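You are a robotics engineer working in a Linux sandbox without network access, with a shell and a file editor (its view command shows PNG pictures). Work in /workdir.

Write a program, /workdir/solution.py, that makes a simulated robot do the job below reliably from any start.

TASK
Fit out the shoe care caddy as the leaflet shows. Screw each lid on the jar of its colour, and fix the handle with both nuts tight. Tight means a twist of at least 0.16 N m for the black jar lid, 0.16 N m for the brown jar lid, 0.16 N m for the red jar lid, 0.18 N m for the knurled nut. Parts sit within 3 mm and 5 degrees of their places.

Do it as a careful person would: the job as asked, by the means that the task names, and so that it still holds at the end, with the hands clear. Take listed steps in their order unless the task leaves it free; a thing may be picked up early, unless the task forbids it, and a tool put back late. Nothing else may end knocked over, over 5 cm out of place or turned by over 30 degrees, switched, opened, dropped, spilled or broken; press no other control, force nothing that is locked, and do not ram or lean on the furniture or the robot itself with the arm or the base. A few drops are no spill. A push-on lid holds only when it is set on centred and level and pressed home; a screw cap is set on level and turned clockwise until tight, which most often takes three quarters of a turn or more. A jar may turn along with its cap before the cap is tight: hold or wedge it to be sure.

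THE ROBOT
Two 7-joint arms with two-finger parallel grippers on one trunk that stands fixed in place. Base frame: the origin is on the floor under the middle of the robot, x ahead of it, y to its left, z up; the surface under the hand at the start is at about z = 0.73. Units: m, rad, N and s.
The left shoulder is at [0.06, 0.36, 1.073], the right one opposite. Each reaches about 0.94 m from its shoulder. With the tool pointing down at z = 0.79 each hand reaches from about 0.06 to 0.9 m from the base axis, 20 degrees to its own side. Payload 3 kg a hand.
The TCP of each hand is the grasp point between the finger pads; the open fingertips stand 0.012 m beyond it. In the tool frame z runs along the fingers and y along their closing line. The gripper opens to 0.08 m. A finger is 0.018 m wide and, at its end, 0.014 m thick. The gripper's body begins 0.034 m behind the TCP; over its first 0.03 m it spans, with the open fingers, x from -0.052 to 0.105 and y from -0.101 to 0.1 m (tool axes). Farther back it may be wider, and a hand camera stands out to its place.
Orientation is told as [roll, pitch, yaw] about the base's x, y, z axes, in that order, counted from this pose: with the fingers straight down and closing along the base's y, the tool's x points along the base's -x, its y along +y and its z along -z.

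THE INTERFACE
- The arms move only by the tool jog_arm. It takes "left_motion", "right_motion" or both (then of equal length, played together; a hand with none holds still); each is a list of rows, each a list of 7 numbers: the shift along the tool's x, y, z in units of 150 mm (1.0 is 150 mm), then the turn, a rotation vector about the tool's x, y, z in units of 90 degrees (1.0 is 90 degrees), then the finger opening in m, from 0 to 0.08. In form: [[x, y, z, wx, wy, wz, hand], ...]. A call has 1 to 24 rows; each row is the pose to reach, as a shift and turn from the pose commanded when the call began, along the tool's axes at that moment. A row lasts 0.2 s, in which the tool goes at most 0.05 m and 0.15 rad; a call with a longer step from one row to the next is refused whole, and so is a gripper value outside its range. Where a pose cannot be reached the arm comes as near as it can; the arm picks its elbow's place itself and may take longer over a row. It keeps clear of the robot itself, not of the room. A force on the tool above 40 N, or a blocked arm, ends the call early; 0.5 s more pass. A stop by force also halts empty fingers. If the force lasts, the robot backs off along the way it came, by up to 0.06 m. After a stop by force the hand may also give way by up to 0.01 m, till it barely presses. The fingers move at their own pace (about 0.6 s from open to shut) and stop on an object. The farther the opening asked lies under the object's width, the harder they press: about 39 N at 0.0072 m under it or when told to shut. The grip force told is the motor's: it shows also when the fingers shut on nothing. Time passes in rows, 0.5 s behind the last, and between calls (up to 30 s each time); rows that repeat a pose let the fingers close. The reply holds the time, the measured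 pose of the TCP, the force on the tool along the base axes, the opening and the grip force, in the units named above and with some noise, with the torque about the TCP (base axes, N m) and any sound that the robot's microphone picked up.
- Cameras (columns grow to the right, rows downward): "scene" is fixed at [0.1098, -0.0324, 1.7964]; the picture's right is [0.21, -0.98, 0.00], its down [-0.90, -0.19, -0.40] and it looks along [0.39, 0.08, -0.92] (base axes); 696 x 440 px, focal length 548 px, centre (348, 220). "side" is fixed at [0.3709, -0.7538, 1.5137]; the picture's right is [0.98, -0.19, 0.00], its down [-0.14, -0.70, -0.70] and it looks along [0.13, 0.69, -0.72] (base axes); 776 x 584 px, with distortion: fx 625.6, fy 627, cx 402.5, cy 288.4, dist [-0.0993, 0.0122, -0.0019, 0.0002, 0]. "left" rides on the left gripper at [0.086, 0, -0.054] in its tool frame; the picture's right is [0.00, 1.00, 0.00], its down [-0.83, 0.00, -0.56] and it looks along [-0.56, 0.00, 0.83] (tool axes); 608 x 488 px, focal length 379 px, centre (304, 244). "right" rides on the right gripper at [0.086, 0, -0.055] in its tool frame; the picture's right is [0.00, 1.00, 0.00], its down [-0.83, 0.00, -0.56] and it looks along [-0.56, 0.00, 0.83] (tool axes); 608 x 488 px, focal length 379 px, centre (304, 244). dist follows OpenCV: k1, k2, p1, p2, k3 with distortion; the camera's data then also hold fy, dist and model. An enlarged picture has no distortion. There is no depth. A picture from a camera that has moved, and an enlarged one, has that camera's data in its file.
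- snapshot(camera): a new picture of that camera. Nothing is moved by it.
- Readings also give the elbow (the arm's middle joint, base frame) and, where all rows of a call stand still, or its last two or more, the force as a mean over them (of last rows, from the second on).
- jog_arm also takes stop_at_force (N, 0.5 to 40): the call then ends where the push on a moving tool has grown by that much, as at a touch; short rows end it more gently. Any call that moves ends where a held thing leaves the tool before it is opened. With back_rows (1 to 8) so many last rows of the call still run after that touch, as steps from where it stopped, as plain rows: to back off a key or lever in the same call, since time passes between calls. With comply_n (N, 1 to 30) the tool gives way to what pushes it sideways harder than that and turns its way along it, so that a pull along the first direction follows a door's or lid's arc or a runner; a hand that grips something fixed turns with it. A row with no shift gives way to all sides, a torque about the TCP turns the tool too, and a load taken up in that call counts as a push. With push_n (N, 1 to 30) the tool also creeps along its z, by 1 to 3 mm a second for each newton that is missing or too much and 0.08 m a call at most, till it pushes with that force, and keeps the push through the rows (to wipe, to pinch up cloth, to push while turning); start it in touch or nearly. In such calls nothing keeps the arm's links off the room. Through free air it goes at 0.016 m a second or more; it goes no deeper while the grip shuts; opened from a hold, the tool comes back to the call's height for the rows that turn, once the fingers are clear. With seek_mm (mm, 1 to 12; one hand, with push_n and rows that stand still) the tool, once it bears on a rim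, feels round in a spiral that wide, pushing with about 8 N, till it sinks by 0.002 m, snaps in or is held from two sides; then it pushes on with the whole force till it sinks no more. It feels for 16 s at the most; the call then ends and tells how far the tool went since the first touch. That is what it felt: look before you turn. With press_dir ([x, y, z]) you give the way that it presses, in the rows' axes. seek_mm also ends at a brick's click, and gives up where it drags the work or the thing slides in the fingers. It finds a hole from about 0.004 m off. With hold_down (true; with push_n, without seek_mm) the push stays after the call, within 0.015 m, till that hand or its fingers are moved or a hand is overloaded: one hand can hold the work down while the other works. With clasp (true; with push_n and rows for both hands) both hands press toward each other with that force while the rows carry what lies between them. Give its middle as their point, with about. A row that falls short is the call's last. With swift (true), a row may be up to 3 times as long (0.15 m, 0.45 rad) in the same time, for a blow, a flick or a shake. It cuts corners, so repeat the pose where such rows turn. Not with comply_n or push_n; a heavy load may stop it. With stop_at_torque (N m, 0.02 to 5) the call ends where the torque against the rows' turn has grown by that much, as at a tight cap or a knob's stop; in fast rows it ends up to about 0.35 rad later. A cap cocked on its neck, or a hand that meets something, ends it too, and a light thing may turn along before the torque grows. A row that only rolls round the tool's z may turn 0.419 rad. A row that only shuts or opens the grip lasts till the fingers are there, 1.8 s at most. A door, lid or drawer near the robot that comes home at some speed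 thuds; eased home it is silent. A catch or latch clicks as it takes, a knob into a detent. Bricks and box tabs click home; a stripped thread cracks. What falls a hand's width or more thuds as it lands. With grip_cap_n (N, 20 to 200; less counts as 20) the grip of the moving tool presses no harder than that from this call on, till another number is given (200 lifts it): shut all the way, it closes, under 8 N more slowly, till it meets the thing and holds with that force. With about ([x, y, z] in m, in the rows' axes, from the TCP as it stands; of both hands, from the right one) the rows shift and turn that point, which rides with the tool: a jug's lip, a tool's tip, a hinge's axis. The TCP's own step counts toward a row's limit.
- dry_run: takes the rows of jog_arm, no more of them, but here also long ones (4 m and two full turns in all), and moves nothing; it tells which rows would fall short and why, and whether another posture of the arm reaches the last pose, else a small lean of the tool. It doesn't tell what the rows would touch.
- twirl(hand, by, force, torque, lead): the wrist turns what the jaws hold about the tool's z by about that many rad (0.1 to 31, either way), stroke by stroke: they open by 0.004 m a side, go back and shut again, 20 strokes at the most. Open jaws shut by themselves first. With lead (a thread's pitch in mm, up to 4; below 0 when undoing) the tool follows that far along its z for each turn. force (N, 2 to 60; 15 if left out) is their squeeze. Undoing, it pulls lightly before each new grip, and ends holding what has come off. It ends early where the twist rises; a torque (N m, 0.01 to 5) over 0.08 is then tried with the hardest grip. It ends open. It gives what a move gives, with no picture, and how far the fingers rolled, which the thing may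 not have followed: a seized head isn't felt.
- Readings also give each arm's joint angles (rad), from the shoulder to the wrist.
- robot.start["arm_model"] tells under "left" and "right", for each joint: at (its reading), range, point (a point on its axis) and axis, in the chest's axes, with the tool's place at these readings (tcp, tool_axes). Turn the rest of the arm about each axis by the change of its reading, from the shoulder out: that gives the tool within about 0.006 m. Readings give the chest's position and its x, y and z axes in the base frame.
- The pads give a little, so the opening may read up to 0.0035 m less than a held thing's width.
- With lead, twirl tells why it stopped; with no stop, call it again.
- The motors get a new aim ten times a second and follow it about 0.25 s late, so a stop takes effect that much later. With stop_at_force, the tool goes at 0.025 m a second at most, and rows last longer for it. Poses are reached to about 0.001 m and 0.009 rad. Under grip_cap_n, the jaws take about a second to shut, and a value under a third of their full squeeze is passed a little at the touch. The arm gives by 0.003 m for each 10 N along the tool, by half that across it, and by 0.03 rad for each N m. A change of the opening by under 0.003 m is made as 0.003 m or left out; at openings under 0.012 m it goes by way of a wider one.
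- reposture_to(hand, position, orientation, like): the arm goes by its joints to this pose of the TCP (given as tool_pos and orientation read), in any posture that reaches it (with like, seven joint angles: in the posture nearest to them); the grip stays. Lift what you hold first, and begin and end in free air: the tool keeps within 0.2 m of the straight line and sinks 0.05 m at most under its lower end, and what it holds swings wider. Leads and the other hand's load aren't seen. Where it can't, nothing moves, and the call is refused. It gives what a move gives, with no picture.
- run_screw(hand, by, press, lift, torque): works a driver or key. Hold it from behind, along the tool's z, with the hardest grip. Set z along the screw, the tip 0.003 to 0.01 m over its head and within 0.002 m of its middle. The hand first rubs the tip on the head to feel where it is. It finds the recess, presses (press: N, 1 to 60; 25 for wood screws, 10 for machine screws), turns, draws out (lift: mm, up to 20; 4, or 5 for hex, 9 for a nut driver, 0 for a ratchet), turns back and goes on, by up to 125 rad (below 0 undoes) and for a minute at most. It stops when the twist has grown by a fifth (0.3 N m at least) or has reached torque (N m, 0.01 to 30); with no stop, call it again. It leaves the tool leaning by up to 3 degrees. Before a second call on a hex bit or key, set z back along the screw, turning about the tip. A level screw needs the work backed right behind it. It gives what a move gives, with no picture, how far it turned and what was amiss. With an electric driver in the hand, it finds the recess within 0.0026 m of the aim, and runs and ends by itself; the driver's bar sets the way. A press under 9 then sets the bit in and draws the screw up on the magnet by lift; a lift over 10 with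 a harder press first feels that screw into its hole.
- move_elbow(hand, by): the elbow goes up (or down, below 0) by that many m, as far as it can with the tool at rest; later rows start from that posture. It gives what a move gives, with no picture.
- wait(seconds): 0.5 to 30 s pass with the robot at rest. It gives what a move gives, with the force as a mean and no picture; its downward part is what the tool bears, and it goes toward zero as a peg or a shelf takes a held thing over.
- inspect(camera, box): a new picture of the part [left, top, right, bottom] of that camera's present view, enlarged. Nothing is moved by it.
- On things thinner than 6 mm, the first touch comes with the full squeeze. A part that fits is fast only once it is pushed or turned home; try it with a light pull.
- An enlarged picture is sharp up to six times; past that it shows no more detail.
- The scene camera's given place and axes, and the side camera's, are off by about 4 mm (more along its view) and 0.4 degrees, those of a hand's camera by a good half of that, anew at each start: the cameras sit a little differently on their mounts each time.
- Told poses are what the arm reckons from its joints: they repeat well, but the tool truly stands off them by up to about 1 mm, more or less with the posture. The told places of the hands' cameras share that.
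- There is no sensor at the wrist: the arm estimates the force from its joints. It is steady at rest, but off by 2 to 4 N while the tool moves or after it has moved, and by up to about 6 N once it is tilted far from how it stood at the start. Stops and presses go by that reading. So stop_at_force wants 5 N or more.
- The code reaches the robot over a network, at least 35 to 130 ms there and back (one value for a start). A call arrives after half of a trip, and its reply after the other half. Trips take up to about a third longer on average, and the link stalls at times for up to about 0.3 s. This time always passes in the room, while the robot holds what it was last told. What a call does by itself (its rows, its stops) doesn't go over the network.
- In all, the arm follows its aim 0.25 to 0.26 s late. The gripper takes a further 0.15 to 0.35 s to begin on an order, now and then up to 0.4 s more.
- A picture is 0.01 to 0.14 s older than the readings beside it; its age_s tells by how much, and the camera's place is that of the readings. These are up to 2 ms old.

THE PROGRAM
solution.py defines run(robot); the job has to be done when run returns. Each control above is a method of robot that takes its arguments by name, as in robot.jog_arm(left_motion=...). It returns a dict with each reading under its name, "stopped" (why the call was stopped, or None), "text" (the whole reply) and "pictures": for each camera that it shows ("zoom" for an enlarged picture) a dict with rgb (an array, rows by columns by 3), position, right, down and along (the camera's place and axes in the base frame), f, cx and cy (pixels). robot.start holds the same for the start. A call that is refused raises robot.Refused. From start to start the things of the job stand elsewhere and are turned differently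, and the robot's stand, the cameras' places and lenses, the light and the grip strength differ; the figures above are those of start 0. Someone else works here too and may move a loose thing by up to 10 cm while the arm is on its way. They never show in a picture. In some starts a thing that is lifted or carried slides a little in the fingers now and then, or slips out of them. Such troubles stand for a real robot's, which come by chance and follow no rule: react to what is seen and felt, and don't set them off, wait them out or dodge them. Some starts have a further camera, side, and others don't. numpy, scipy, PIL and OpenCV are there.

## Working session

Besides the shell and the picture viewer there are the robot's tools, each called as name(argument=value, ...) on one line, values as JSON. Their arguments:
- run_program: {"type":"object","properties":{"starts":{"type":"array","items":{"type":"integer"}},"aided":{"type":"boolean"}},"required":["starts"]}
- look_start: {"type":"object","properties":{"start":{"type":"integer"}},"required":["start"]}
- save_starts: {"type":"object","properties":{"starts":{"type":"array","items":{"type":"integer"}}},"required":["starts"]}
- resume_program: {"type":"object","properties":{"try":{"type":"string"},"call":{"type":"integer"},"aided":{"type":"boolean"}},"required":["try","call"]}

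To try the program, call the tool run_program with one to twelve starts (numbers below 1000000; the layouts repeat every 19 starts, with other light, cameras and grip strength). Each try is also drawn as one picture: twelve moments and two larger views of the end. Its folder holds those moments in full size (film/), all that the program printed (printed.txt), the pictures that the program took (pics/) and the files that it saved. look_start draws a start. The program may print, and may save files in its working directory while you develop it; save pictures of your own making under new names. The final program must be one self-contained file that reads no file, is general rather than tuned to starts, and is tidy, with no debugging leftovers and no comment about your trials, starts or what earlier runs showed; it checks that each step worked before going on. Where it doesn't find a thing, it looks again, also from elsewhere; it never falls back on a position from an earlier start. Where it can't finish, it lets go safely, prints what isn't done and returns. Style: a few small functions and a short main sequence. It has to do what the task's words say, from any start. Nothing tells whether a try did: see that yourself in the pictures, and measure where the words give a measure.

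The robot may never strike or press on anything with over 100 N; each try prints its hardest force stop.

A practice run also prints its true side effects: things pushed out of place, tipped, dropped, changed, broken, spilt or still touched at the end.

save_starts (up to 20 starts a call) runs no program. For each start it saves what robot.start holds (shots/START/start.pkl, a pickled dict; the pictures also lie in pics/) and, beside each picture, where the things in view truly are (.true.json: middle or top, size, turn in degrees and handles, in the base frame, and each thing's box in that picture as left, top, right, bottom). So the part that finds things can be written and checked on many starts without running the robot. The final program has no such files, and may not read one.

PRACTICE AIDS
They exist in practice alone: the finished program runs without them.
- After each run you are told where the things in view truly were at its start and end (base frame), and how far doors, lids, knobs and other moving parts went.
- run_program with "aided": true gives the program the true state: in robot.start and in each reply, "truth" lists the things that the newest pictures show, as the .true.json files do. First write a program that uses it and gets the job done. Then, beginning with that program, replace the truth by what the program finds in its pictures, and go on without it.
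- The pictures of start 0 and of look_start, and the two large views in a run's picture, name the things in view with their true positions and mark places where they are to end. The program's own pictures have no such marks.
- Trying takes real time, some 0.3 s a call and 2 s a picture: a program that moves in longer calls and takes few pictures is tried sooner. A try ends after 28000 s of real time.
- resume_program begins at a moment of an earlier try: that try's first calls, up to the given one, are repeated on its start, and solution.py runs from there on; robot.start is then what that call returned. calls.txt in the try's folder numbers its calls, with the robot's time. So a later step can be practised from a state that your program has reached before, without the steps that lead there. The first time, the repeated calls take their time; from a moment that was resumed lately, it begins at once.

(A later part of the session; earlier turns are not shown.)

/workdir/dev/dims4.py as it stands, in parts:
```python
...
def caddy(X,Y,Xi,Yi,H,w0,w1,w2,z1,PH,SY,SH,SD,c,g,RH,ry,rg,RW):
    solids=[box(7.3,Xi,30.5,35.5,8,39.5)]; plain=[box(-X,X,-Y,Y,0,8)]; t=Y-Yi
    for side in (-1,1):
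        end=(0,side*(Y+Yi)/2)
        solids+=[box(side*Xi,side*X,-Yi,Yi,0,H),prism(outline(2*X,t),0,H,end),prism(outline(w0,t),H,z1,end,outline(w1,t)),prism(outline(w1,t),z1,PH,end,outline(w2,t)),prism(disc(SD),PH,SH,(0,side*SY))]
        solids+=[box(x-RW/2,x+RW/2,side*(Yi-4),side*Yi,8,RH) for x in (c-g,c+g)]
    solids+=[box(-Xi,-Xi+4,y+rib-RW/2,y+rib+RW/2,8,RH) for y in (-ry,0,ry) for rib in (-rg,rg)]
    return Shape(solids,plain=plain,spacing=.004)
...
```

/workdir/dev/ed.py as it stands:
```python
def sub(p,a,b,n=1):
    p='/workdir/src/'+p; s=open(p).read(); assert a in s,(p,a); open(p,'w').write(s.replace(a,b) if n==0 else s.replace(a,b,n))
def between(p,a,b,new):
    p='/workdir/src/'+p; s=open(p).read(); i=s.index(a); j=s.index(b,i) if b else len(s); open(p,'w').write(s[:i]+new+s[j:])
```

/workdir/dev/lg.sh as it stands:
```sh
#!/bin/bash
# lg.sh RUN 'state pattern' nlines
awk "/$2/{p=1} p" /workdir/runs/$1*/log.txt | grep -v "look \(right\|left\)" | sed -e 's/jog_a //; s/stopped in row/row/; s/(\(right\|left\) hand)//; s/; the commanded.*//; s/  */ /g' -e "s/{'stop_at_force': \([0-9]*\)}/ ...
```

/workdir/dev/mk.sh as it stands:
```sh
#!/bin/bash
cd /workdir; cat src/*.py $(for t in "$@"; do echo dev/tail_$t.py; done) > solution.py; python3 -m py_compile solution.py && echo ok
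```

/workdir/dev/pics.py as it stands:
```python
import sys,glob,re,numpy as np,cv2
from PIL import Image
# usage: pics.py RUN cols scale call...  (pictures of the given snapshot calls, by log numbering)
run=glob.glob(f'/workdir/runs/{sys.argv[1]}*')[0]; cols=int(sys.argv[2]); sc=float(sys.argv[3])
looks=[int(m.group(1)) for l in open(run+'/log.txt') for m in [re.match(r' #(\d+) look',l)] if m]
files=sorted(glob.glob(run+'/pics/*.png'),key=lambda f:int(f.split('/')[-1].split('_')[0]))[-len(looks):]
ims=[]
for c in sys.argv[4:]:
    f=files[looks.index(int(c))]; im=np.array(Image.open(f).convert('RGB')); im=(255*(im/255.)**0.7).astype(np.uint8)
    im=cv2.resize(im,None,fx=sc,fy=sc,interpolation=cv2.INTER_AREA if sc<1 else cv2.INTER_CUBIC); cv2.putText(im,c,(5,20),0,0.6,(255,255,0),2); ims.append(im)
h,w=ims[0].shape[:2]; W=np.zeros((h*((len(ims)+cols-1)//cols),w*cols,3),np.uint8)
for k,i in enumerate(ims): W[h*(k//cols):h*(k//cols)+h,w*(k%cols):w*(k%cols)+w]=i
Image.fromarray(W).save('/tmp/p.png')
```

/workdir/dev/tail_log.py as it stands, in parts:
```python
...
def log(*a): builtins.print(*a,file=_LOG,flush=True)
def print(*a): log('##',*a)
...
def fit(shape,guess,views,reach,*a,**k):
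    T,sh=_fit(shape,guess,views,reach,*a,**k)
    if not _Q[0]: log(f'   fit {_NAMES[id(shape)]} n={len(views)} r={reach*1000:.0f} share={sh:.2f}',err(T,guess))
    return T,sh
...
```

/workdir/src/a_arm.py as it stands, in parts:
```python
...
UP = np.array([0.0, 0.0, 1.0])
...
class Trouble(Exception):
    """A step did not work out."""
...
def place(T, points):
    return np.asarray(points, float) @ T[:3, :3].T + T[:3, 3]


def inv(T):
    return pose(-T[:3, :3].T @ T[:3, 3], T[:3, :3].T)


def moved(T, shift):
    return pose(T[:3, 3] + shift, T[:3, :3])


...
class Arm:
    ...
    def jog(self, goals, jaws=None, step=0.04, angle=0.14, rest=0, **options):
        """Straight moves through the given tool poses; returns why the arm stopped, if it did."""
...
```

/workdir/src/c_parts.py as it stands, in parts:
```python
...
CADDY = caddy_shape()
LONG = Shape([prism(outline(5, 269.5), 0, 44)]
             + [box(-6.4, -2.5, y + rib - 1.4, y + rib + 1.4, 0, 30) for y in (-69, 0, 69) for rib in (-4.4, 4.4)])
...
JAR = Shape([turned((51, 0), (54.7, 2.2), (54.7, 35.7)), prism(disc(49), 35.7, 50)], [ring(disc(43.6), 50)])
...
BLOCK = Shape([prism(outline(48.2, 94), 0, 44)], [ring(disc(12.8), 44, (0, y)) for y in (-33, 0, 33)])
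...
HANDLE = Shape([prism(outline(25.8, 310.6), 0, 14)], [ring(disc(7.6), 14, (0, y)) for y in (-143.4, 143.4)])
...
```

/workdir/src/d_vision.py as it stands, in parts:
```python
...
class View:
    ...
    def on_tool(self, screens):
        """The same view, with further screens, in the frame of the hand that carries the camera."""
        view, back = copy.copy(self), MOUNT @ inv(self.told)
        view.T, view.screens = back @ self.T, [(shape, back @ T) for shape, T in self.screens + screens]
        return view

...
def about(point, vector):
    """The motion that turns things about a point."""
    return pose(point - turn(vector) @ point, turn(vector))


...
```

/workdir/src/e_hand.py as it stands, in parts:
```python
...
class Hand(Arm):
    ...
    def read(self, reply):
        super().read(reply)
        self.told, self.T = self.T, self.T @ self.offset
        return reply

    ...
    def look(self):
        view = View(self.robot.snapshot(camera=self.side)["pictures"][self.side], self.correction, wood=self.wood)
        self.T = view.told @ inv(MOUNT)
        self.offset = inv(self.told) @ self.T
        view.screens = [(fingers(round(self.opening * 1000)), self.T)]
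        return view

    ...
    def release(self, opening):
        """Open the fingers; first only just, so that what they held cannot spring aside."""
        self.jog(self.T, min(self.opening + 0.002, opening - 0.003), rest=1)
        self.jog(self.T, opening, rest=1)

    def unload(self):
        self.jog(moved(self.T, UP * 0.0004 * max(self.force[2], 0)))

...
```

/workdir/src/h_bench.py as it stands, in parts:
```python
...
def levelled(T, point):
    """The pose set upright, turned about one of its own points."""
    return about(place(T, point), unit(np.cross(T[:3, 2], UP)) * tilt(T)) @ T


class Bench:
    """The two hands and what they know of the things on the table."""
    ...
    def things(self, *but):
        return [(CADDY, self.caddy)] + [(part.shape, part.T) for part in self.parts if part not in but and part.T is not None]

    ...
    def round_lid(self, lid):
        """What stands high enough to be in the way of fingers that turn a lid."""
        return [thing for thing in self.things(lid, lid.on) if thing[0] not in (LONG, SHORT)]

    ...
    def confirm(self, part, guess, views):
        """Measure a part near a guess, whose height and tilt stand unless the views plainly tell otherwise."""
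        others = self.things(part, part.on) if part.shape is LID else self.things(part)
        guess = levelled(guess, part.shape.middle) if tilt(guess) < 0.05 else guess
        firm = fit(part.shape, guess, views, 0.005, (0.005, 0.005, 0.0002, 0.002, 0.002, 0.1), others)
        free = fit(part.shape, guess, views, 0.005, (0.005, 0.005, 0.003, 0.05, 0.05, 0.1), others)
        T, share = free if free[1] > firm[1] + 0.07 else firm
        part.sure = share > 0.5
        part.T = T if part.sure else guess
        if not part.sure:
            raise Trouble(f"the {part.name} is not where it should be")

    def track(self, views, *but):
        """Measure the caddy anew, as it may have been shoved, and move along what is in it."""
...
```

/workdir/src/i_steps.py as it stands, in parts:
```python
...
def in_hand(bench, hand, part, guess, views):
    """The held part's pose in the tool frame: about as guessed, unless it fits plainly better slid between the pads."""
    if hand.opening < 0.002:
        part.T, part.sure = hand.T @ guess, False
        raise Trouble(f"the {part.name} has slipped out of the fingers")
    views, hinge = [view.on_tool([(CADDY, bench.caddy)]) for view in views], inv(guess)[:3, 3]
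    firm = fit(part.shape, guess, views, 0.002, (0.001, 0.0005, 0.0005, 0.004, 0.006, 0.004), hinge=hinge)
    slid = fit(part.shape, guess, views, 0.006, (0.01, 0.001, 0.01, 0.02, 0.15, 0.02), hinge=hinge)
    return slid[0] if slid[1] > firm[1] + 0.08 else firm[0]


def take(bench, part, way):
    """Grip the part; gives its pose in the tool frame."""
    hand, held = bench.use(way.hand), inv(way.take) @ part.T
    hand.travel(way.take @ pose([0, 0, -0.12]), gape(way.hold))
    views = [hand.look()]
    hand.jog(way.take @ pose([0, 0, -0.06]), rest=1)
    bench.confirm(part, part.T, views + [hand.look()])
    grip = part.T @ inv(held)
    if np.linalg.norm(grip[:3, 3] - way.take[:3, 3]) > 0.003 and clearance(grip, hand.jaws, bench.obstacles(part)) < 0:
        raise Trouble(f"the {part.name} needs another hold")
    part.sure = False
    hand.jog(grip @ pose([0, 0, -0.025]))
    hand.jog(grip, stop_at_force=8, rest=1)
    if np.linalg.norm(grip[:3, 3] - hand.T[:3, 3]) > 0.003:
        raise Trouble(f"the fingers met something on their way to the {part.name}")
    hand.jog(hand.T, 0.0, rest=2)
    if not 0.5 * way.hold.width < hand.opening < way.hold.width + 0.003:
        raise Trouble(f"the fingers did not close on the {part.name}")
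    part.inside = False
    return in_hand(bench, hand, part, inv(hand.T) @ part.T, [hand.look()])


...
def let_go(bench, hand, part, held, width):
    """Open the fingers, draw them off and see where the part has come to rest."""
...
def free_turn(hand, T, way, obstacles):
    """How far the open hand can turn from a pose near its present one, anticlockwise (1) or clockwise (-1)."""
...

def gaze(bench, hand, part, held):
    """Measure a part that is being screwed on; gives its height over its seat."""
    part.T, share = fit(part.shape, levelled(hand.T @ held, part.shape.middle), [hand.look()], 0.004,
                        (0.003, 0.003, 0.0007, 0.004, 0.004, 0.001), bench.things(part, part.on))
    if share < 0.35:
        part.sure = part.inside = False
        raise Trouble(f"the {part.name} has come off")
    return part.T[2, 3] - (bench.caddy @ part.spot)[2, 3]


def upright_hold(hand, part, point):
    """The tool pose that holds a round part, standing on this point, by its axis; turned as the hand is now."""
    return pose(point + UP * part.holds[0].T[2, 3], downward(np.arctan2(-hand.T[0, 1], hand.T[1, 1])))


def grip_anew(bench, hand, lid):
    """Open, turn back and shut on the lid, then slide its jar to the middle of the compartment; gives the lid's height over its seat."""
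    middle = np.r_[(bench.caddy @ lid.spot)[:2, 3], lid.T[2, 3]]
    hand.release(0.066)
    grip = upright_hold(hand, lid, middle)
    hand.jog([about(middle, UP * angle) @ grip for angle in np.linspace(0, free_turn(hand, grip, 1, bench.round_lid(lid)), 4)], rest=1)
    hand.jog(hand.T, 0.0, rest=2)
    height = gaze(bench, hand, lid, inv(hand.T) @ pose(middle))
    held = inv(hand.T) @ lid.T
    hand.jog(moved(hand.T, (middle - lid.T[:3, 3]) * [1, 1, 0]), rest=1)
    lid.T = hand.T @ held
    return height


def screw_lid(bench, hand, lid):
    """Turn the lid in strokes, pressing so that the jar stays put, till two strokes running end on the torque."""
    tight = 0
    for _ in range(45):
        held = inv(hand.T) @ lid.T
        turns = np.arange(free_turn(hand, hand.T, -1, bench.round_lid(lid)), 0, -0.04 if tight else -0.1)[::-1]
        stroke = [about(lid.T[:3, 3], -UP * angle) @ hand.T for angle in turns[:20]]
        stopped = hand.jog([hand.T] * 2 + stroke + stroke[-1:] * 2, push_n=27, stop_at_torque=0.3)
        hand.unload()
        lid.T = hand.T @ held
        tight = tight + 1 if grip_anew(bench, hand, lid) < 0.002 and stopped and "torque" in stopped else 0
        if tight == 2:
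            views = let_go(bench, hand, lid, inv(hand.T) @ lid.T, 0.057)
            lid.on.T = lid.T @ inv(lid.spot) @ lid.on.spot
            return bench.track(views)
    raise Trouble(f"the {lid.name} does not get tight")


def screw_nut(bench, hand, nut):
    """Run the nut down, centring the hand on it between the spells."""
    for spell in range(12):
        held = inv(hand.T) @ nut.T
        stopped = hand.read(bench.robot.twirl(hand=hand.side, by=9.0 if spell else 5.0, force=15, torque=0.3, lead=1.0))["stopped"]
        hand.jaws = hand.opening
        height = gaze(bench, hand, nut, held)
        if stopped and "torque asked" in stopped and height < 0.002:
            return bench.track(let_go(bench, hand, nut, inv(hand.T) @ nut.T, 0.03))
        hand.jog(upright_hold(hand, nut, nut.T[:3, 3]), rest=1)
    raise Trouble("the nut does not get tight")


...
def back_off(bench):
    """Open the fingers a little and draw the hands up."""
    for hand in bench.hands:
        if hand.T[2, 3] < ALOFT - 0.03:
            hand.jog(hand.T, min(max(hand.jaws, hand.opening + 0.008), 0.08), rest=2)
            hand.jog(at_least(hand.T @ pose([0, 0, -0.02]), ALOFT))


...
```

View /tmp/p.png

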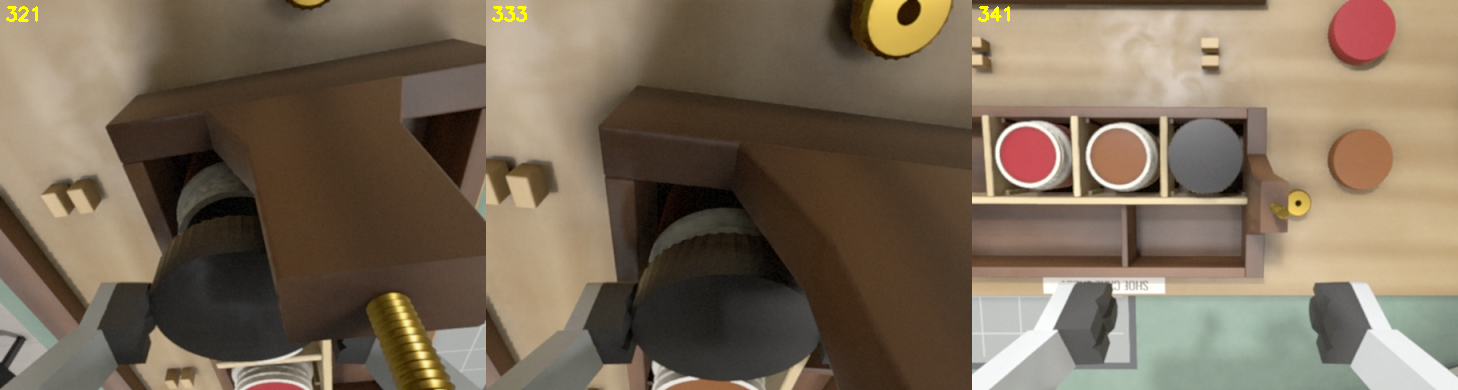

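```bash
cd /workdir; for r in 011 012 013 014 015 016 017 018 019 020; do echo "$r: $(wc -l < runs/${r}_start0/printed.txt) lines; $(grep -c -i 'torque' runs/${r}_start0/printed.txt) torque; $(grep -c push_n runs/${r}_start0/solution.py) push"; done; grep -n -i "torque\|stroke" runs/01[5-8]_start0/printed.txt | cut -c1-190 | head -50
```

```text
011: 0 lines; 0 torque; 0 push
012: 0 lines; 0 torque; 0 push
013: 0 lines; 0 torque; 1 push
014: 0 lines; 0 torque; 1 push
015: 0 lines; 0 torque; 1 push
016: 0 lines; 0 torque; 1 push
017: 23 lines; 0 torque; 0 push
018: 15 lines; 0 torque; 0 push
019: 0 lines; 0 torque; 0 push
020: 0 lines; 0 torque; 0 push
```

```bash
cd /workdir; ls runs/016_start0 runs/015_start0 | tr '\n' ' '; grep -n -B12 -A10 push_n runs/016_start0/solution.py | cut -c1-200 | head -50; for f in runs/01[3-6]_start0/*.txt; do echo $f $(wc -l <$f); done
```

```text
runs/015_start0: calls.txt film film.png log.txt pics printed.txt solution.py state.pkl  runs/016_start0: calls.txt film film.png log.txt pics printed.txt solution.py 600-    def stroke(by,angle,**o):
601-        y=yaw(); A.jog(A.T@pose([0,0,0],turn(UP*by)),angle=angle,**o); return round(y-yaw(),2)
602-    c=np.array([.5385,.026,A.T[2,3]]); A.jog(pose(c,downward(2.0))); log(rel())
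603-    A.jog(A.T,jaws=.068,rest=2); A.jog(pose(c+UP*.04,downward(2.0)))
604-    for th in (.03,.06,.1,.15):
605-        out=[]
606-        for _ in range(4):
607-            out.append(stroke(1.2,.1,stop_at_torque=th)); A.jog(pose(c+UP*.04,downward(2.0)))
608-        log('air',th,out)
609-    for N in (10,20,30):
610-        for th in (.1,.15,.2,.25,.3,.35,.4,.5):
611-            A.jog(pose(c,downward(2.0)),jaws=.068,rest=1); A.jog(A.T,jaws=0.0,rest=2)
612:            d=stroke(.5,.05,push_n=N,stop_at_torque=th); s=A.reply['stopped']; F=A.force[2]; m=A.torque[2]; snd=[l for l in A.reply['text'].split('\n') if 'sound' in l or 'heard' in l]
613-            A.jog(moved(A.T,UP*max(A.force[2],0)*.0004),rest=1); log(N,th,d,bool(s),round(F),m,A.force[2],snd,rel() if not s else '')
614-            A.jog(pose(c,A.T[:3,:3])); A.jog(A.T,jaws=.068,rest=2)
615-            if not s: break
runs/013_start0/calls.txt 222
runs/013_start0/log.txt 45
runs/013_start0/printed.txt 0
runs/014_start0/calls.txt 271
runs/014_start0/log.txt 34
runs/014_start0/printed.txt 0
runs/015_start0/calls.txt 308
runs/015_start0/log.txt 41
runs/015_start0/printed.txt 0
runs/016_start0/calls.txt 449
runs/016_start0/log.txt 22
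runs/016_start0/printed.txt 0
```

```bash
cd /workdir; cut -c1-150 runs/016_start0/log.txt; tail -24 runs/015_start0/log.txt | cut -c1-200
```

```text
jar [0.539, 0.026] 136.0 rel 11.0 long [0.571, -0.008] -90.0
air 0.03 [np.float64(0.68), np.float64(0.06), np.float64(0.08), np.float64(0.16)]
air 0.06 [np.float64(0.14), np.float64(0.66), np.float64(1.21), np.float64(0.74)]
air 0.1 [np.float64(1.2), np.float64(1.21), np.float64(1.2), np.float64(1.2)]
air 0.15 [np.float64(1.2), np.float64(1.21), np.float64(1.2), np.float64(1.2)]
10 0.1 0.32 True 2 -0.09 1.3 [] 
10 0.15 0.05 True 1 0.1 0.8 [] 
10 0.2 0.5 False 12 0.05 0.7 [] jar [0.538, 0.025] 86.0 rel 12.0 long [0.571, -0.008] -90.0
20 0.1 0.04 True 1 -0.16 0.1 [] 
20 0.15 0.13 True 2 -0.04 0.9 [] 
20 0.2 0.11 True 0 -0.1 0.3 [] 
20 0.25 0.1 True 0 -0.03 0.1 [] 
20 0.3 0.2 True 1 -0.13 0.8 [] 
20 0.35 0.49 False 20 0.16 4.3 [] jar [0.539, 0.024] 24.0 rel 12.0 long [0.571, -0.008] -90.0
30 0.1 0.02 True 3 0.0 1.6 [] 
30 0.15 0.07 True 1 -0.25 0.2 [] 
30 0.2 0.05 True 0 -0.18 -1.0 [] 
30 0.25 0.13 True 4 -0.04 0.0 [] 
30 0.3 0.27 True 0 -0.03 0.0 [] 
30 0.35 0.26 True 1 -0.12 0.5 [] 
30 0.4 0.1 True 4 0.13 2.0 [] 
30 0.5 0.48 False 30 0.35 4.3 [] jar [0.538, 0.022] -47.0 rel 4.0 long [0.571, -0.009] -90.0
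shut    lid [539.5  30.1 791.2] 0.80 inhand [-1.3  0.  20.8] F=[-0.  0.  2.] Mz=-0.03 op=54.4  
turned  lid [540.4  29.8 790.2] 0.84 inhand [-1.   0.1 20.5] F=[-0.  2. 17.] Mz=-0.10 op=54.4  jar [0.539, 0.029] -157.0 lid 0.796 rel 158.0 long [0.571, -0.009] -90.0
        yaw 0.51
unload  lid [540.3  29.8 790.3] 0.84 inhand [-1.   0.1 20.5] F=[4. 1. 6.] Mz=-0.11 op=54.4  
back    lid [539.5  29.9 790. ] 0.77 inhand [-2.   0.6 19.9] F=[0. 0. 2.] Mz=0.02 op=68.4  
shut    lid [539.9  30.1 790. ] 0.81 inhand [-2.  0. 20.] F=[0. 0. 1.] Mz=0.00 op=54.4  
turned  lid [541.6  30.1 789.2] 0.83 inhand [-1.8  0.1 19.8] F=[-2. -0. 16.] Mz=-0.01 op=54.4  jar [0.541, 0.03] -158.0 lid 0.795 rel 62.0 long [0.571, -0.009] -90.0
        yaw 0.5
unload  lid [541.5  30.  789.3] 0.83 inhand [-1.7  0.1 19.7] F=[-0.  0.  8.] Mz=-0.05 op=54.4  
back    lid [541.2  30.7 789. ] 0.74 inhand [-1.8 -0.1 20. ] F=[1. 2. 1.] Mz=0.03 op=68.4  
shut    lid [541.2  30.5 788.8] 0.77 inhand [-1.9 -0.1 20. ] F=[1. 1. 0.] Mz=0.04 op=54.4  
turned  lid [542.8  29.9 788.7] 0.79 inhand [-1.5  0.1 19.6] F=[-2.  2. 21.] Mz=-0.16 op=54.4  jar [0.542, 0.03] 155.0 lid 0.794 rel 12.0 long [0.571, -0.009] -90.0
        yaw 0.51
unload  lid [542.2  30.2 788.6] 0.81 inhand [-1.6  0.1 19.6] F=[2. 0. 7.] Mz=-0.24 op=54.4  
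back    lid [541.7  30.6 788.1] 0.69 inhand [-1.4  0.5 19.9] F=[1. 2. 1.] Mz=-0.18 op=68.4  
shut    lid [542.2  30.7 788.3] 0.72 inhand [-1.1  0.  19.7] F=[1. 2. 1.] Mz=-0.19 op=54.4  
turned  lid [543.2  30.8 788.5] 0.71 inhand [-1.3  0.  19.7] F=[-1. -0.  2.] Mz=-0.09 op=54.4 stopped in row 3 (left hand): the torque grew jar [0.543, 0.03] 147.0 lid 0.795 rel 12.0 long [0.571, -0.0
        yaw 2.06
unload  lid [543.2  30.8 788.6] 0.72 inhand [-1.2  0.  19.6] F=[-0.  0.  1.] Mz=-0.11 op=54.4  
back    lid [543.4  30.9 788.4] 0.68 inhand [ 0.   0.6 19.7] F=[ 0.  1. -1.] Mz=-0.23 op=68.4  
shut    lid [543.7  31.  788.5] 0.70 inhand [ 0.1 -0.1 19.6] F=[ 0.  0. -1.] Mz=-0.22 op=54.4  
turned  lid [544.1  31.2 788.4] 0.76 inhand [ 0.1 -0.  19.6] F=[0. 2. 3.] Mz=-0.15 op=54.4 stopped in row 3 (left hand): the torque grew jar [0.544, 0.031] 138.0 lid 0.794 rel 11.0 long [0.571, -0.008
        yaw 2.03
unload  lid [544.1  31.3 788.4] 0.72 inhand [ 0.1 -0.1 19.6] F=[1. 2. 1.] Mz=-0.16 op=54.4  
```

```bash
cd /workdir; python3 - <<'E'
exec(open('/workdir/dev/ed.py').read())
open('/workdir/src/d_vision.py','a').write('''

def refit(shape, guess, views, firm, free, others=(), hinge=None):
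    """Fit with the `firm` spread, unless the `free` one makes the edges agree plainly better."""
    near, far = (fit(shape, guess, views, min(2 * spread[0], 0.006), spread, others, hinge=hinge) for spread in (firm, free))
    return far if far[1] > near[1] + 0.07 else near
''')
between('h_bench.py','        firm = fit(','        part.sure = share','''        T, share = refit(part.shape, guess, views, (0.003, 0.003, 0.0002, 0.002, 0.002, 0.1), (0.005, 0.005, 0.004, 0.05, 0.05, 0.1), others)
''')
between('i_steps.py','    views, hinge = [view.on_tool','def take(','''    views = [view.on_tool([(CADDY, bench.caddy)]) for view in views]
    return refit(part.shape, guess, views, (0.001, 0.0005, 0.0005, 0.004, 0.006, 0.004), (0.01, 0.001, 0.01, 0.02, 0.15, 0.02), hinge=inv(guess)[:3, 3])[0]


''')
between('i_steps.py','def gaze(','def upright_hold(','''def gaze(bench, hand, part):
    """Measure a part that is being screwed on; gives its height over its seat."""
    part.T, share = refit(part.shape, levelled(part.T, part.shape.middle), [hand.look()], (0.002, 0.002, 0.0007, 0.004, 0.004, 0.001),
                          (0.004, 0.004, 0.005, 0.02, 0.02, 0.001), bench.things(part, part.on))
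    if share < 0.35:
        part.sure = False
        raise Trouble(f"the {part.name} is not where it should be")
    return part.T[2, 3] - (bench.caddy @ part.spot)[2, 3]


''')
between('i_steps.py','def grip_anew(','def screw_nut(','''def grip_anew(bench, hand, lid):
    """Open, turn back and shut on the lid, then slide its jar to the middle of the compartment; gives the lid's height over its seat."""
    middle = np.r_[(bench.caddy @ lid.spot)[:2, 3], lid.T[2, 3]]
    hand.release(0.066)
    grip = upright_hold(hand, lid, middle)
    hand.jog([about(middle, UP * angle) @ grip for angle in np.linspace(0, free_turn(hand, grip, 1, bench.round_lid(lid)), 4)], rest=1)
    height = gaze(bench, hand, lid)
    hand.jog(moved(hand.T, UP * (lid.T[2, 3] - middle[2])))
    hand.jog(hand.T, 0.0, rest=2)
    held = inv(hand.T) @ lid.T
    held[1, 3] = 0
    hand.jog(moved(hand.T, (middle - place(hand.T, held[:3, 3])) * [1, 1, 0]), rest=1)
    lid.T = hand.T @ held
    return height


def screw_lid(bench, hand, lid):
    """Turn the lid in strokes till two running end on the torque; near the seat, press so hard that the jar stays put."""
    tight, height = 0, 0.006
    for _ in range(45):
        held, push = inv(hand.T) @ lid.T, 21 if height < 0.0025 else 10
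        turns = np.arange(free_turn(hand, hand.T, -1, bench.round_lid(lid)), 0, -0.04 if tight else -0.1)[::-1]
        stroke = [hand.T] * 2 + [about(lid.T[:3, 3], -UP * angle) @ hand.T for angle in turns[:20]]
        stopped = hand.jog(stroke, rest=2, push_n=push, stop_at_torque=0.23)
        hand.unload()
        lid.T = hand.T @ held
        height = grip_anew(bench, hand, lid)
        tight = tight + 1 if height < 0.0015 and push > 20 and stopped and "torque" in stopped else 0
        if tight == 2:
            views = let_go(bench, hand, lid, inv(hand.T) @ lid.T, 0.057)
            lid.on.T = lid.T @ inv(lid.spot) @ lid.on.spot
            return bench.track(views)
    raise Trouble(f"the {lid.name} does not get tight")


''')
sub('i_steps.py','''        hand.jaws = hand.opening
        height = gaze(bench, hand, nut, held)''','''        hand.jaws, nut.T = hand.opening, hand.T @ held
        height = gaze(bench, hand, nut)''')
E
cat > dev/tail_skip.py <<'E'


# ---- dev: no searching; save the views and skip the part
def _search(self,part):
    if not getattr(part,'tried',0): raise Skip
class Skip(Exception): pass
_move=move
def move(bench,part): part.tried=1; return _move(bench,part)
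_real_search=Bench.search
def _search(self,part):
    if getattr(part,'tried',0): raise Skip
    return _real_search(self,part)
Bench.search=_search
_fit_in2=fit_in
def fit_in(bench,part):
    try: _fit_in2(bench,part)
    except (Skip,Trouble) as e:
        print('SKIP',part.name,e); back_off(bench); part.T=bench.caddy@part.spot
        if part.shape in (LONG,JAR,BLOCK,HANDLE): raise Trouble('needed')
        part.T=None
E
sed -i "s/_gaze_dummy//" dev/tail_log.py; cat >> dev/tail_log.py <<'E'
_gaze=gaze
def gaze(b,h,p):
    r=_gaze(b,h,p); log(f'   height {r*1000:.1f}'); return r
E
dev/mk.sh log skip
```

```text
ok
```

resume_program(try="025_start38", call=307)

```text
start 38: the program ran to its end; ended at 1440 s after 620 calls; force stops 0; side effects: none; picture: runs/027_start38/film.png
truly, at the start (base frame, m): long divider middle [0.441, -0.009, 0.763], turned -90.0 degrees; short divider middle [0.473, -0.214, 0.763], turned -90.0 degrees; short divider middle [0.473, -0.256, 0.763], turned -90.0 degrees; short divider middle [0.473, -0.298, 0.763], turned -90.0 degrees; black cream jar middle [0.621, 0.393, 0.763], turned 10.0 degrees; black cream dauber middle [0.388, -0.234, 0.789], turned -90.0 degrees; brown cream jar middle [0.527, 0.347, 0.766], turned -124.0 degrees; brown cream dauber middle [0.388, -0.289, 0.789], turned -90.0 degrees; red cream jar middle [0.375, 0.398, 0.762], turned -29.0 degrees; red cream dauber middle [0.388, -0.344, 0.789], turned -90.0 degrees; dauber block middle [0.558, -0.254, 0.763], turned -90.0 degrees; shine sponge middle [0.724, -0.301, 0.754], turned 131.0 degrees; horsehair brush middle [0.591, -0.391, 0.763], turned -175.0 degrees; caddy handle middle [0.385, -0.009, 0.748], turned -90.0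 degrees; black jar lid middle [0.655, 0.239, 0.748], turned -113.0 degrees; brown jar lid middle [0.538, 0.236, 0.748], turned -90.0 degrees
truly, at the end (base frame, m): long divider middle [0.568, -0.007, 0.771], turned -90.0 degrees; short divider middle [0.535, 0.062, 0.771], turned -90.0 degrees; short divider middle [0.536, -0.007, 0.771], turned -90.0 degrees; short divider middle [0.536, -0.076, 0.771], turned -90.0 degrees; black cream jar middle [0.535, 0.097, 0.774], turned -53.0 degrees; black cream dauber middle [0.6, 0.11, 0.809], turned -71.0 degrees; brown cream jar middle [0.536, 0.028, 0.774], turned -146.0 degrees; brown cream dauber middle [0.6, 0.077, 0.809], turned -59.0 degrees; red cream jar middle [0.537, -0.041, 0.774], turned -143.0 degrees; red cream dauber middle [0.6, 0.044, 0.809], turned -59.0 degrees; dauber block middle [0.6, 0.077, 0.771], turned -90.0 degrees; shine sponge middle [0.534, -0.114, 0.773], turned -179.0 degrees; horsehair brush middle [0.601, -0.059, 0.771], turned -90.0 degrees; caddy handle middle [0.566, -0.008, 0.866], turned -90.0 degrees; black jar lid middle [0.535, 0.097, 0.795], turned 140.0 degrees; brown jar lid middle [0.602, 0.278, 0.748], turned -90.0 degrees
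860s; black lid: 3.0/1.4 | the fingers did not close on the brown lid | SKIP brown lid | red lid: 2.6/0.3 | sponge: 4.6/0.2 | brush: 0.6/0.1 | dauber block: 0.9/0.3 | black dauber: 1.0/0.0 | brown dauber: 0.7/0.1 | red dauber: 1.4/0.1 | handle: 1.5/0.1 | nut: 3.0/0.0 | the nut is not where it should be | SKIP nut
```

```bash
cd /workdir; L=runs/027_start38/log.txt; awk '/STATE .* black lid/{p=1} /STATE .* brown lid/{p=0} p' $L | grep -E "height|push_n" | sed -E 's/.*\[ *[-0-9.]+ +[-0-9.]+ +([0-9.]+) *\] \[.* ([-0-9.]+) *\] F (\[.*\]) Tz ([-0-9.]+).*push_n.: ([0-9]+)\}(.{0,60}).*/z\1 \3 Tz\4 p\5\6/' | sed 's/  */ /g; s/stopped in row/row/; s/(left hand)//' | cut -c1-70 | paste - - ; grep -B12 "## black lid" $L | grep -v look | cut -c1-120; dev/lg.sh 027 'STATE .* nut' 100 140 | grep -v repos | awk 'NR==2||NR>17' | head -36
```

```text
z813.7 [-3 1 9] Tz-0.16 p10 	 height 5.4
z812.2 [-3 2 11] Tz-0.13 p10 	 height 5.0
z811.2 [-2 1 11] Tz-0.23 p10 	 height 4.7
z811.1 [-1 2 10] Tz-0.24 p10 	 height 4.5
z811.4 [-2 2 8] Tz-0.09 p10 	 height 4.0
z811. [-1 2 11] Tz-0.2 p10 	 height 3.8
z809.5 [-2 2 10] Tz-0.22 p10 	 height 3.3
z809.5 [-1 2 10] Tz-0.1 p10 	 height 3.0
z808.2 [1 1 9] Tz-0.22 p10 	 height 2.2
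z805.2 [ 0 0 -1] Tz-0.04 p21 row 7 : the torque grew by the amount	 height 2.4
z808.5 [0 0 0] Tz-0.26 p21 row 6 : the torque grew by the amount	 height 2.3
z807.5 [-5 1 20] Tz-0.13 p21 	 height 2.0
z805.1 [-6 3 20] Tz-0.2 p21 	 height 1.7
z805.3 [ 0 1 -1] Tz-0.21 p21 row 8 : the torque grew by the amount	 height 1.6
z806.8 [-4 5 20] Tz-0.11 p21 	 height 1.1
z805.4 [-1 1 0] Tz0.01 p21 row 8 : the torque grew by the amount	 height 1.2
z806.2 [-4 5 20] Tz-0.22 p21 	 height 0.8
z806.3 [-7 5 20] Tz-0.24 p21 	 height 1.0
z806.2 [ 0 0 -1] Tz-0.15 p21 row 5 : the torque grew by the amount	 height 0.7
z806. [-1 0 -2] Tz-0.15 p21 row 10 : the torque grew by the amoun	 height 0.1
 #504 jog_a l t=684 [538.3  95.2 806.7] [-0.    0.   -1.44] F [ 0  0 -2] op=65.7  
 #505 jog_a l t=685 [538.4  95.3 806.8] [-0.    0.   -1.44] F [ 0  0 -3] op=54.8  
 #506 jog_a l t=686 [537.4  95.3 806.7] [-0.    0.   -1.44] F [ 1 -1 -2] op=54.8  
 #507 jog_a l t=688 [537.4  95.3 806.6] [-0.01  0.   -1.44] F [ 1 -1 -2] op=56.8  
 #508 jog_a l t=689 [537.4  95.3 806.6] [-0.01  0.   -1.44] F [ 1 -1 -2] op=63.8  
 #509 jog_a l t=690 [536.9  94.8 856.5] [-0.01  0.   -1.44] F [ 1  0 -2] op=63.8  
 #511 jog_a l t=692 [538.1  96.2 927.1] [-0.    0.   -1.44] F [ 0  0 -2] op=63.8  
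   fit LID n=2 r=6 share=0.65 [  0.4   0.8  -0.   -0.2  -0.  -41.1]
   fit LID n=2 r=6 share=0.73 [-0.   2.4  2.3 16.2 16.1 13.3]
   fit CADDY n=2 r=2 share=0.83 [ 0.1 -0.2 -0.1  0.8  0.3 -1. ]
## black lid: 3.0 mm and 1.4 degrees off its place
== nut left direct=False cost=4.1 hold=1.92 take [ 11. 190. 17. -442. -390. -1746.] put [-186. 52. 17. 547. -317. 2035.] 9s
 fit NUT n=2 r=2 share=0.65 [ 0.3 -0. 0.2 -0.3 4.1 0.2]
 fit NUT n=2 r=6 share=0.46 [ 3.3 -0.2 -2.5 -12.6 76.8 9.1]
 #853 l t=1173 [378.2 48.4 758.1] [ 0. -0.58 0.26] F [1 0 2] op=24.3 sf10 
 #854 l t=1175 [378.1 48.5 758.1] [ 0. -0.58 0.26] F [ 0 0 -1] op=26.3 
 #855 l t=1176 [378.1 48.5 758.1] [ 0. -0.58 0.26] F [ 0 0 -1] op=32.3 
 #856 l t=1178 [351.2 41.1 798.8] [ 0. -0.58 0.26] F [ 0 -1 -3] op=32.3 
 #858 l t=1179 [314.8 30.4 858.2] [ 0. -0.58 0.26] F [ 1 -1 -2] op=32.3 
 fit NUT n=2 r=6 share=0.77 [ 2.8 3.1 0.2 -0. 0.1 -23.3]
 fit NUT n=2 r=6 share=0.78 [ 2.5 3. 0.3 -0.2 3.5 -24.1]
== nut left direct=True cost=1.5 hold=0.00 take [-185. 59. 17. 0. 0. 2594.] put [ 0. 143. 156. -2. 2. 2878.] 1s
 #860 l t=1182 [315. 30.9 913.5] [ 0. -0.58 0.26] F [ 0 -1 -4] op=39.3 
 #862 l t=1190 [385.3 48.6 877.8] [-0. 0. 2.59] F [ 0 1 -2] op=39.3 
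 #864 l t=1191 [383.1 49.5 818.6] [0. 0. 2.6] F [ 0 0 -1] op=39.3 
 fit NUT n=2 r=6 share=0.83 [ 0.2 -0.1 0.1 -0. 0.1 -2.6]
 fit NUT n=2 r=6 share=0.84 [ 0.5 -0.3 0.6 -3. 0.4 -1.7]
 #866 l t=1192 [383.4 49.6 782.4] [-0. -0. 2.59] F [-1 0 -2] op=39.3 
 #867 l t=1194 [384.1 49.1 758.1] [-0. -0. 2.59] F [ 0 0 -2] op=39.3 sf8 
 #868 l t=1195 [384.1 49.2 758.1] [ 0.01 -0. 2.59] F [ 0 1 -2] op=24.1 
 fit NUT n=1 r=2 share=0.85 [ 0.3 -0.1 0.2 -0.4 1.6 0. ]
 fit NUT n=1 r=6 share=0.85 [ 0.7 -0.1 0.1 -4.2 10.6 0.1]
 #870 l t=1199 [567.6 133.8 921.6] [ 0. -0. 2.88] F [-1 -1 -3] op=23.3 
 #872 l t=1200 [569.2 134.4 921.8] [ 0.01 -0. 2.88] F [-1 0 -3] op=23.3 
 fit NUT n=1 r=2 share=0.85 [ 0.1 0. 0.1 -0.2 0.4 0. ]
 fit NUT n=1 r=6 share=0.84 [ 0.1 0.1 0.1 -3.6 2.1 0.1]
 fit CADDY n=2 r=2 share=0.76 [ 0.2 0.2 -0.6 0.5 0.1 3.1]
 #874 l t=1202 [568.5 133.3 921.8] [ 0.01 -0. 2.88] F [ 0 0 -3] op=23.3 
 #875 l t=1202 [569. 134.5 909. ] [ 0. -0. 2.88] F [ 0 0 -1] op=23.3 
 #876 l t=1204 [568.6 133.7 909. ] [ 0.01 -0. 2.88] F [ 0 0 -1] op=23.3 
 #877 l t=1204 [568.9 134. 908.5] [ 0. -0. 2.88] F [ 0 0 -1] op=23.3 
 #878 l t=1206 [568.5 134.2 896.4] [ 0.01 -0. 2.88] F [0 0 0] op=23.3 sf10 
 #879 twirl l t=1234 [567.5 134.5 895.8] [-0. -0.02 -2.11] F [ 0 0 -2] Tz -0.35 op=36.4 {'by': 5.0} 
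 fit NUT n=1 r=4 share=0.86 [ 2.1 1.3 -0.2 1. -0.7 0. ]
 fit NUT n=1 r=6 share=0.87 [ 2.2 1.6 -0.1 8.7 -6.2 0. ]
 height 5.6
 #881 l t=1235 [569. 136. 895.2] [ 0. -0. -2.11] F [ 0 0 -2] op=36.4 
```

```bash
cd /workdir; L=runs/027_start38/log.txt; grep -E "twirl|height|## .*nut|== nut" $L | tail -28 | sed 's/  */ /g' | cut -c1-170; tail -32 $L | grep -v look | head -14 | sed 's/  */ /g' | cut -c1-130; grep -B14 "## sponge" $L | grep -v look | sed 's/  */ /g'| cut -c1-120
```

```text
 height 0.1
 height 5.9
 height 4.7
 height 3.5
 height 3.2
 height 2.8
 height 1.5
 height 1.4
 height 1.5
 height 1.7
 height 1.5
 height 1.3
== nut left direct=False cost=4.1 hold=1.92 take [ 11. 190. 17. -442. -390. -1746.] put [-186. 52. 17. 547. -317. 2035.] 9s
== nut left direct=True cost=1.5 hold=0.00 take [-185. 59. 17. 0. 0. 2594.] put [ 0. 143. 156. -2. 2. 2878.] 1s
 #879 twirl l t=1234 [567.5 134.5 895.8] [-0. -0.02 -2.11] F [ 0 0 -2] Tz -0.35 op=36.4 {'by': 5.0} 
 height 5.6
 #882 twirl l t=1274 [567.2 134.6 894.1] [ 0.01 -0. -1.69] F [ 0 1 -1] Tz -0.31 op=37.3 {'by': 9.0} 
 height 4.2
 #885 twirl l t=1315 [566.8 135.4 892.1] [ 0. -0.01 -1.26] F [ 0 0 -2] Tz -0.25 op=36.3 {'by': 9.0} 
 height 2.7
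 #888 twirl l t=1347 [565.9 136.5 890.8] [-0.01 0. 2.29] F [ 0 -1 -2] Tz -0.17 op=36.3 {'by': 9.0} 
 height 1.1
 #891 twirl l t=1385 [565.5 136.2 890.1] [-0. 0. 3.11] F [ 0 0 -2] Tz -0.21 op=37.1 {'by': 9.0} the twist at the wrist rose to the torque asked for
 height 0.2
## nut: 3.0 mm and 0.0 degrees off its place
== nut right direct=True cost=4.4 hold=0.00 take [-227. 307. 8. -46. 27. -99.] put [ -2. -142. 156. -0. -1. -1306.] 1s
## the nut is not where it should be
## SKIP nut 
 #902 repos l t=1401 [425.1 298.3 969.9] [-0. 0.5 0. ] F [-1 0 -2] op=37.1 
 #903 jog_a l t=1402 [423.5 298.9 950.2] [0. 0.51 0. ] F [ 0 1 -1] op=37.1 
 #905 repos l t=1404 [331.3 298.6 969.7] [-0. 0. 0.] F [ 1 0 -1] op=37.1 
 #906 jog_a l t=1405 [331.2 297.6 949.6] [-0. 0. 0.] F [ 0 0 -2] op=37.1 
 #908 repos l t=1408 [356.1 334. 969.8] [ 0. -0. -1.2] F [ 1 0 -2] op=37.1 
 #909 jog_a l t=1408 [354.6 335.1 950.1] [ 0. 0.01 -1.2 ] F [ 0 0 -2] op=37.1 
 #911 repos l t=1411 [384.9 311.4 970.4] [-0. 0.1 -2.4] F [ 0 0 -2] op=37.1 
 #912 jog_a l t=1412 [383.5 312. 949.7] [ 0. 0.1 -2.39] F [ 1 0 -2] op=37.1 
 locate nut 0.52 [-228. 306. -1.] [0.03 0.04 1. ] 2s
== nut right direct=True cost=4.4 hold=0.00 take [-227. 307. 8. -46. 27. -99.] put [ -2. -142. 156. -0. -1. -1306.] 1s
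 #914 jog_a l t=1416 [383.5 311.9 969.9] [ 0. 0.1 -2.4] F [ 1 0 -2] op=80.0 
 #915 repos l t=1420 [ 420.3 340.1 1249.9] [-0. 0. 0.] F [ 1 0 -2] op=80.0 
 #916 jog_a l t=1421 [ 420.4 340. 1249.9] [ 0.01 -0. 0. ] F [ 1 0 -2] op=80.0 
 #917 jog_a r t=1422 [ 330. -659.6 1120.1] [-0. -0. 0.01] F [ 0 -1 0] op=39.4 
 #665 jog_a r t=912 [ 536.4 -115.6 856.4] [0. 0.05 1.56] F [-1 -1 0] op=35.4 
 #666 jog_a r t=913 [ 537.2 -114.7 847.8] [0.01 0.04 1.57] F [-1 0 0] op=35.4 
 #667 jog_a r t=914 [ 537.1 -115.8 847.6] [0.01 0.04 1.56] F [-2 -1 0] op=35.4 
 #668 jog_a r t=915 [ 537. -115.8 847.5] [-0. 0.03 1.56] F [-1 0 1] op=35.4 
 #669 jog_a r t=917 [ 536.3 -115.1 809.6] [0.01 0.04 1.56] F [-2 -2 1] op=35.4 {'stop_at_force': 10} 
 #670 jog_a r t=919 [ 536.3 -115.1 809.7] [0.01 0.04 1.56] F [-2 -1 2] op=37.4 
 #671 jog_a r t=920 [ 536.3 -115.1 809.6] [0.01 0.04 1.56] F [-1 -1 1] op=63.4 
 #672 jog_a r t=921 [ 536.3 -113.4 859.8] [0.01 0.04 1.56] F [-1 -1 1] op=63.4 
 #674 jog_a r t=923 [ 537.8 -110.5 929.1] [0.01 0.04 1.56] F [-1 -1 0] op=63.4 
 fit SPONGE n=2 r=6 share=0.93 [-1.9 -4. 0.1 0.8 0. 7.9]
 fit SPONGE n=2 r=6 share=0.93 [-2. -3.8 0.1 6.9 1.9 6.8]
 fit CADDY n=2 r=2 share=0.84 [-0. -0. 0.1 -0.1 1.1 0.9]
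## sponge: 4.6 mm and 0.2 degrees off its place
```

View /workdir/runs/027_start38/film.png

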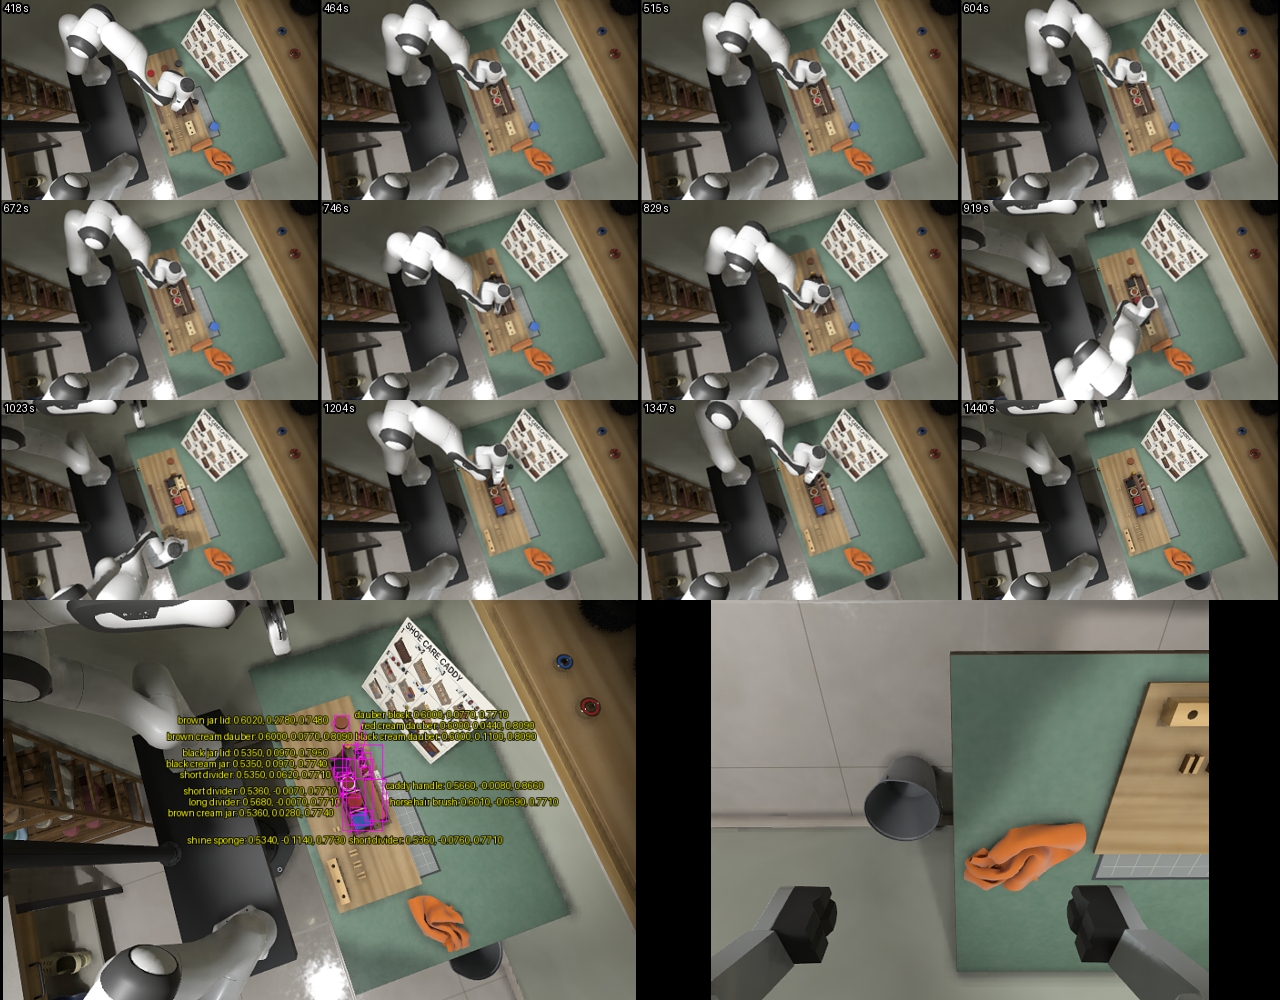

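```bash
cd /workdir; L=runs/027_start38/log.txt; awk '/STATE .* sponge/{p=1} /STATE .* brush/{p=0} p' $L | grep -E "fit SPONGE|==" | sed 's/  */ /g' | cut -c1-140; tail -14 $L | sed 's/  */ /g' | cut -c1-110 | head -9; grep -E "look" $L | awk '{print $1}' | tr -d '#' | tail -8 | tr '\n' ' '; grep -E "#66[0-4] look" $L; python3 dev/pics.py 027 3 0.75 664 904 907 913 $(grep look $L | tail -2 | awk '{print $1}' | tr -d '#')
```

```text
== sponge right direct=True cost=2.6 hold=0.00 take [ 156. -292. 39. -1. -9. 715.] put [ -31. -104. 65. 1. -2. 1565.] 1s
 fit SPONGE n=2 r=6 share=0.74 [-0.3 -0.1 -0.1 0.4 -0.3 6.8]
 fit SPONGE n=2 r=6 share=0.70 [ 1.8 0.5 -0.8 11. -41.6 14.5]
 fit SPONGE n=1 r=2 share=0.35 [-0.5 -0. -0.2 0.1 -4.5 0. ]
 fit SPONGE n=1 r=6 share=0.41 [ -5.4 -0.5 2.4 0.9 -38.5 -7.8]
 fit SPONGE n=1 r=2 share=0.38 [-0.2 -0.1 0.1 0.4 -2.2 -0.2]
 fit SPONGE n=1 r=6 share=0.47 [ -4.5 -0.4 2.4 3.1 -31.1 -5.5]
 fit SPONGE n=2 r=6 share=0.93 [-1.9 -4. 0.1 0.8 0. 7.9]
 fit SPONGE n=2 r=6 share=0.93 [-2. -3.8 0.1 6.9 1.9 6.8]
 #918 repos r t=1427 [344.6 304. 969.7] [-0.05 0.02 -0.1 ] F [-1 -2 -1] op=39.4 
 #919 jog_a r t=1429 [345.9 304. 868.8] [-0.05 0.02 -0.1 ] F [-1 -1 0] op=39.4 
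 #920 look right
 #921 jog_a r t=1430 [343. 301.2 808.9] [-0.04 0.02 -0.1 ] F [ 0 -1 0] op=39.4 
 #922 look right
 fit NUT n=2 r=6 share=0.45 [ -0.6 -0.7 -0. 0. 0. -10.8]
 fit NUT n=2 r=6 share=0.48 [-1.1 -0.5 1.8 7.4 -9. 11.2]
## the nut is not where it should be
 #923 jog_a r t=1432 [342.8 301.4 809.2] [-0.04 0.02 -0.1 ] F [-1 -1 0] op=47.4 
898 901 904 907 910 913 920 922  #660 look right
 #662 look right
 #664 look right
```

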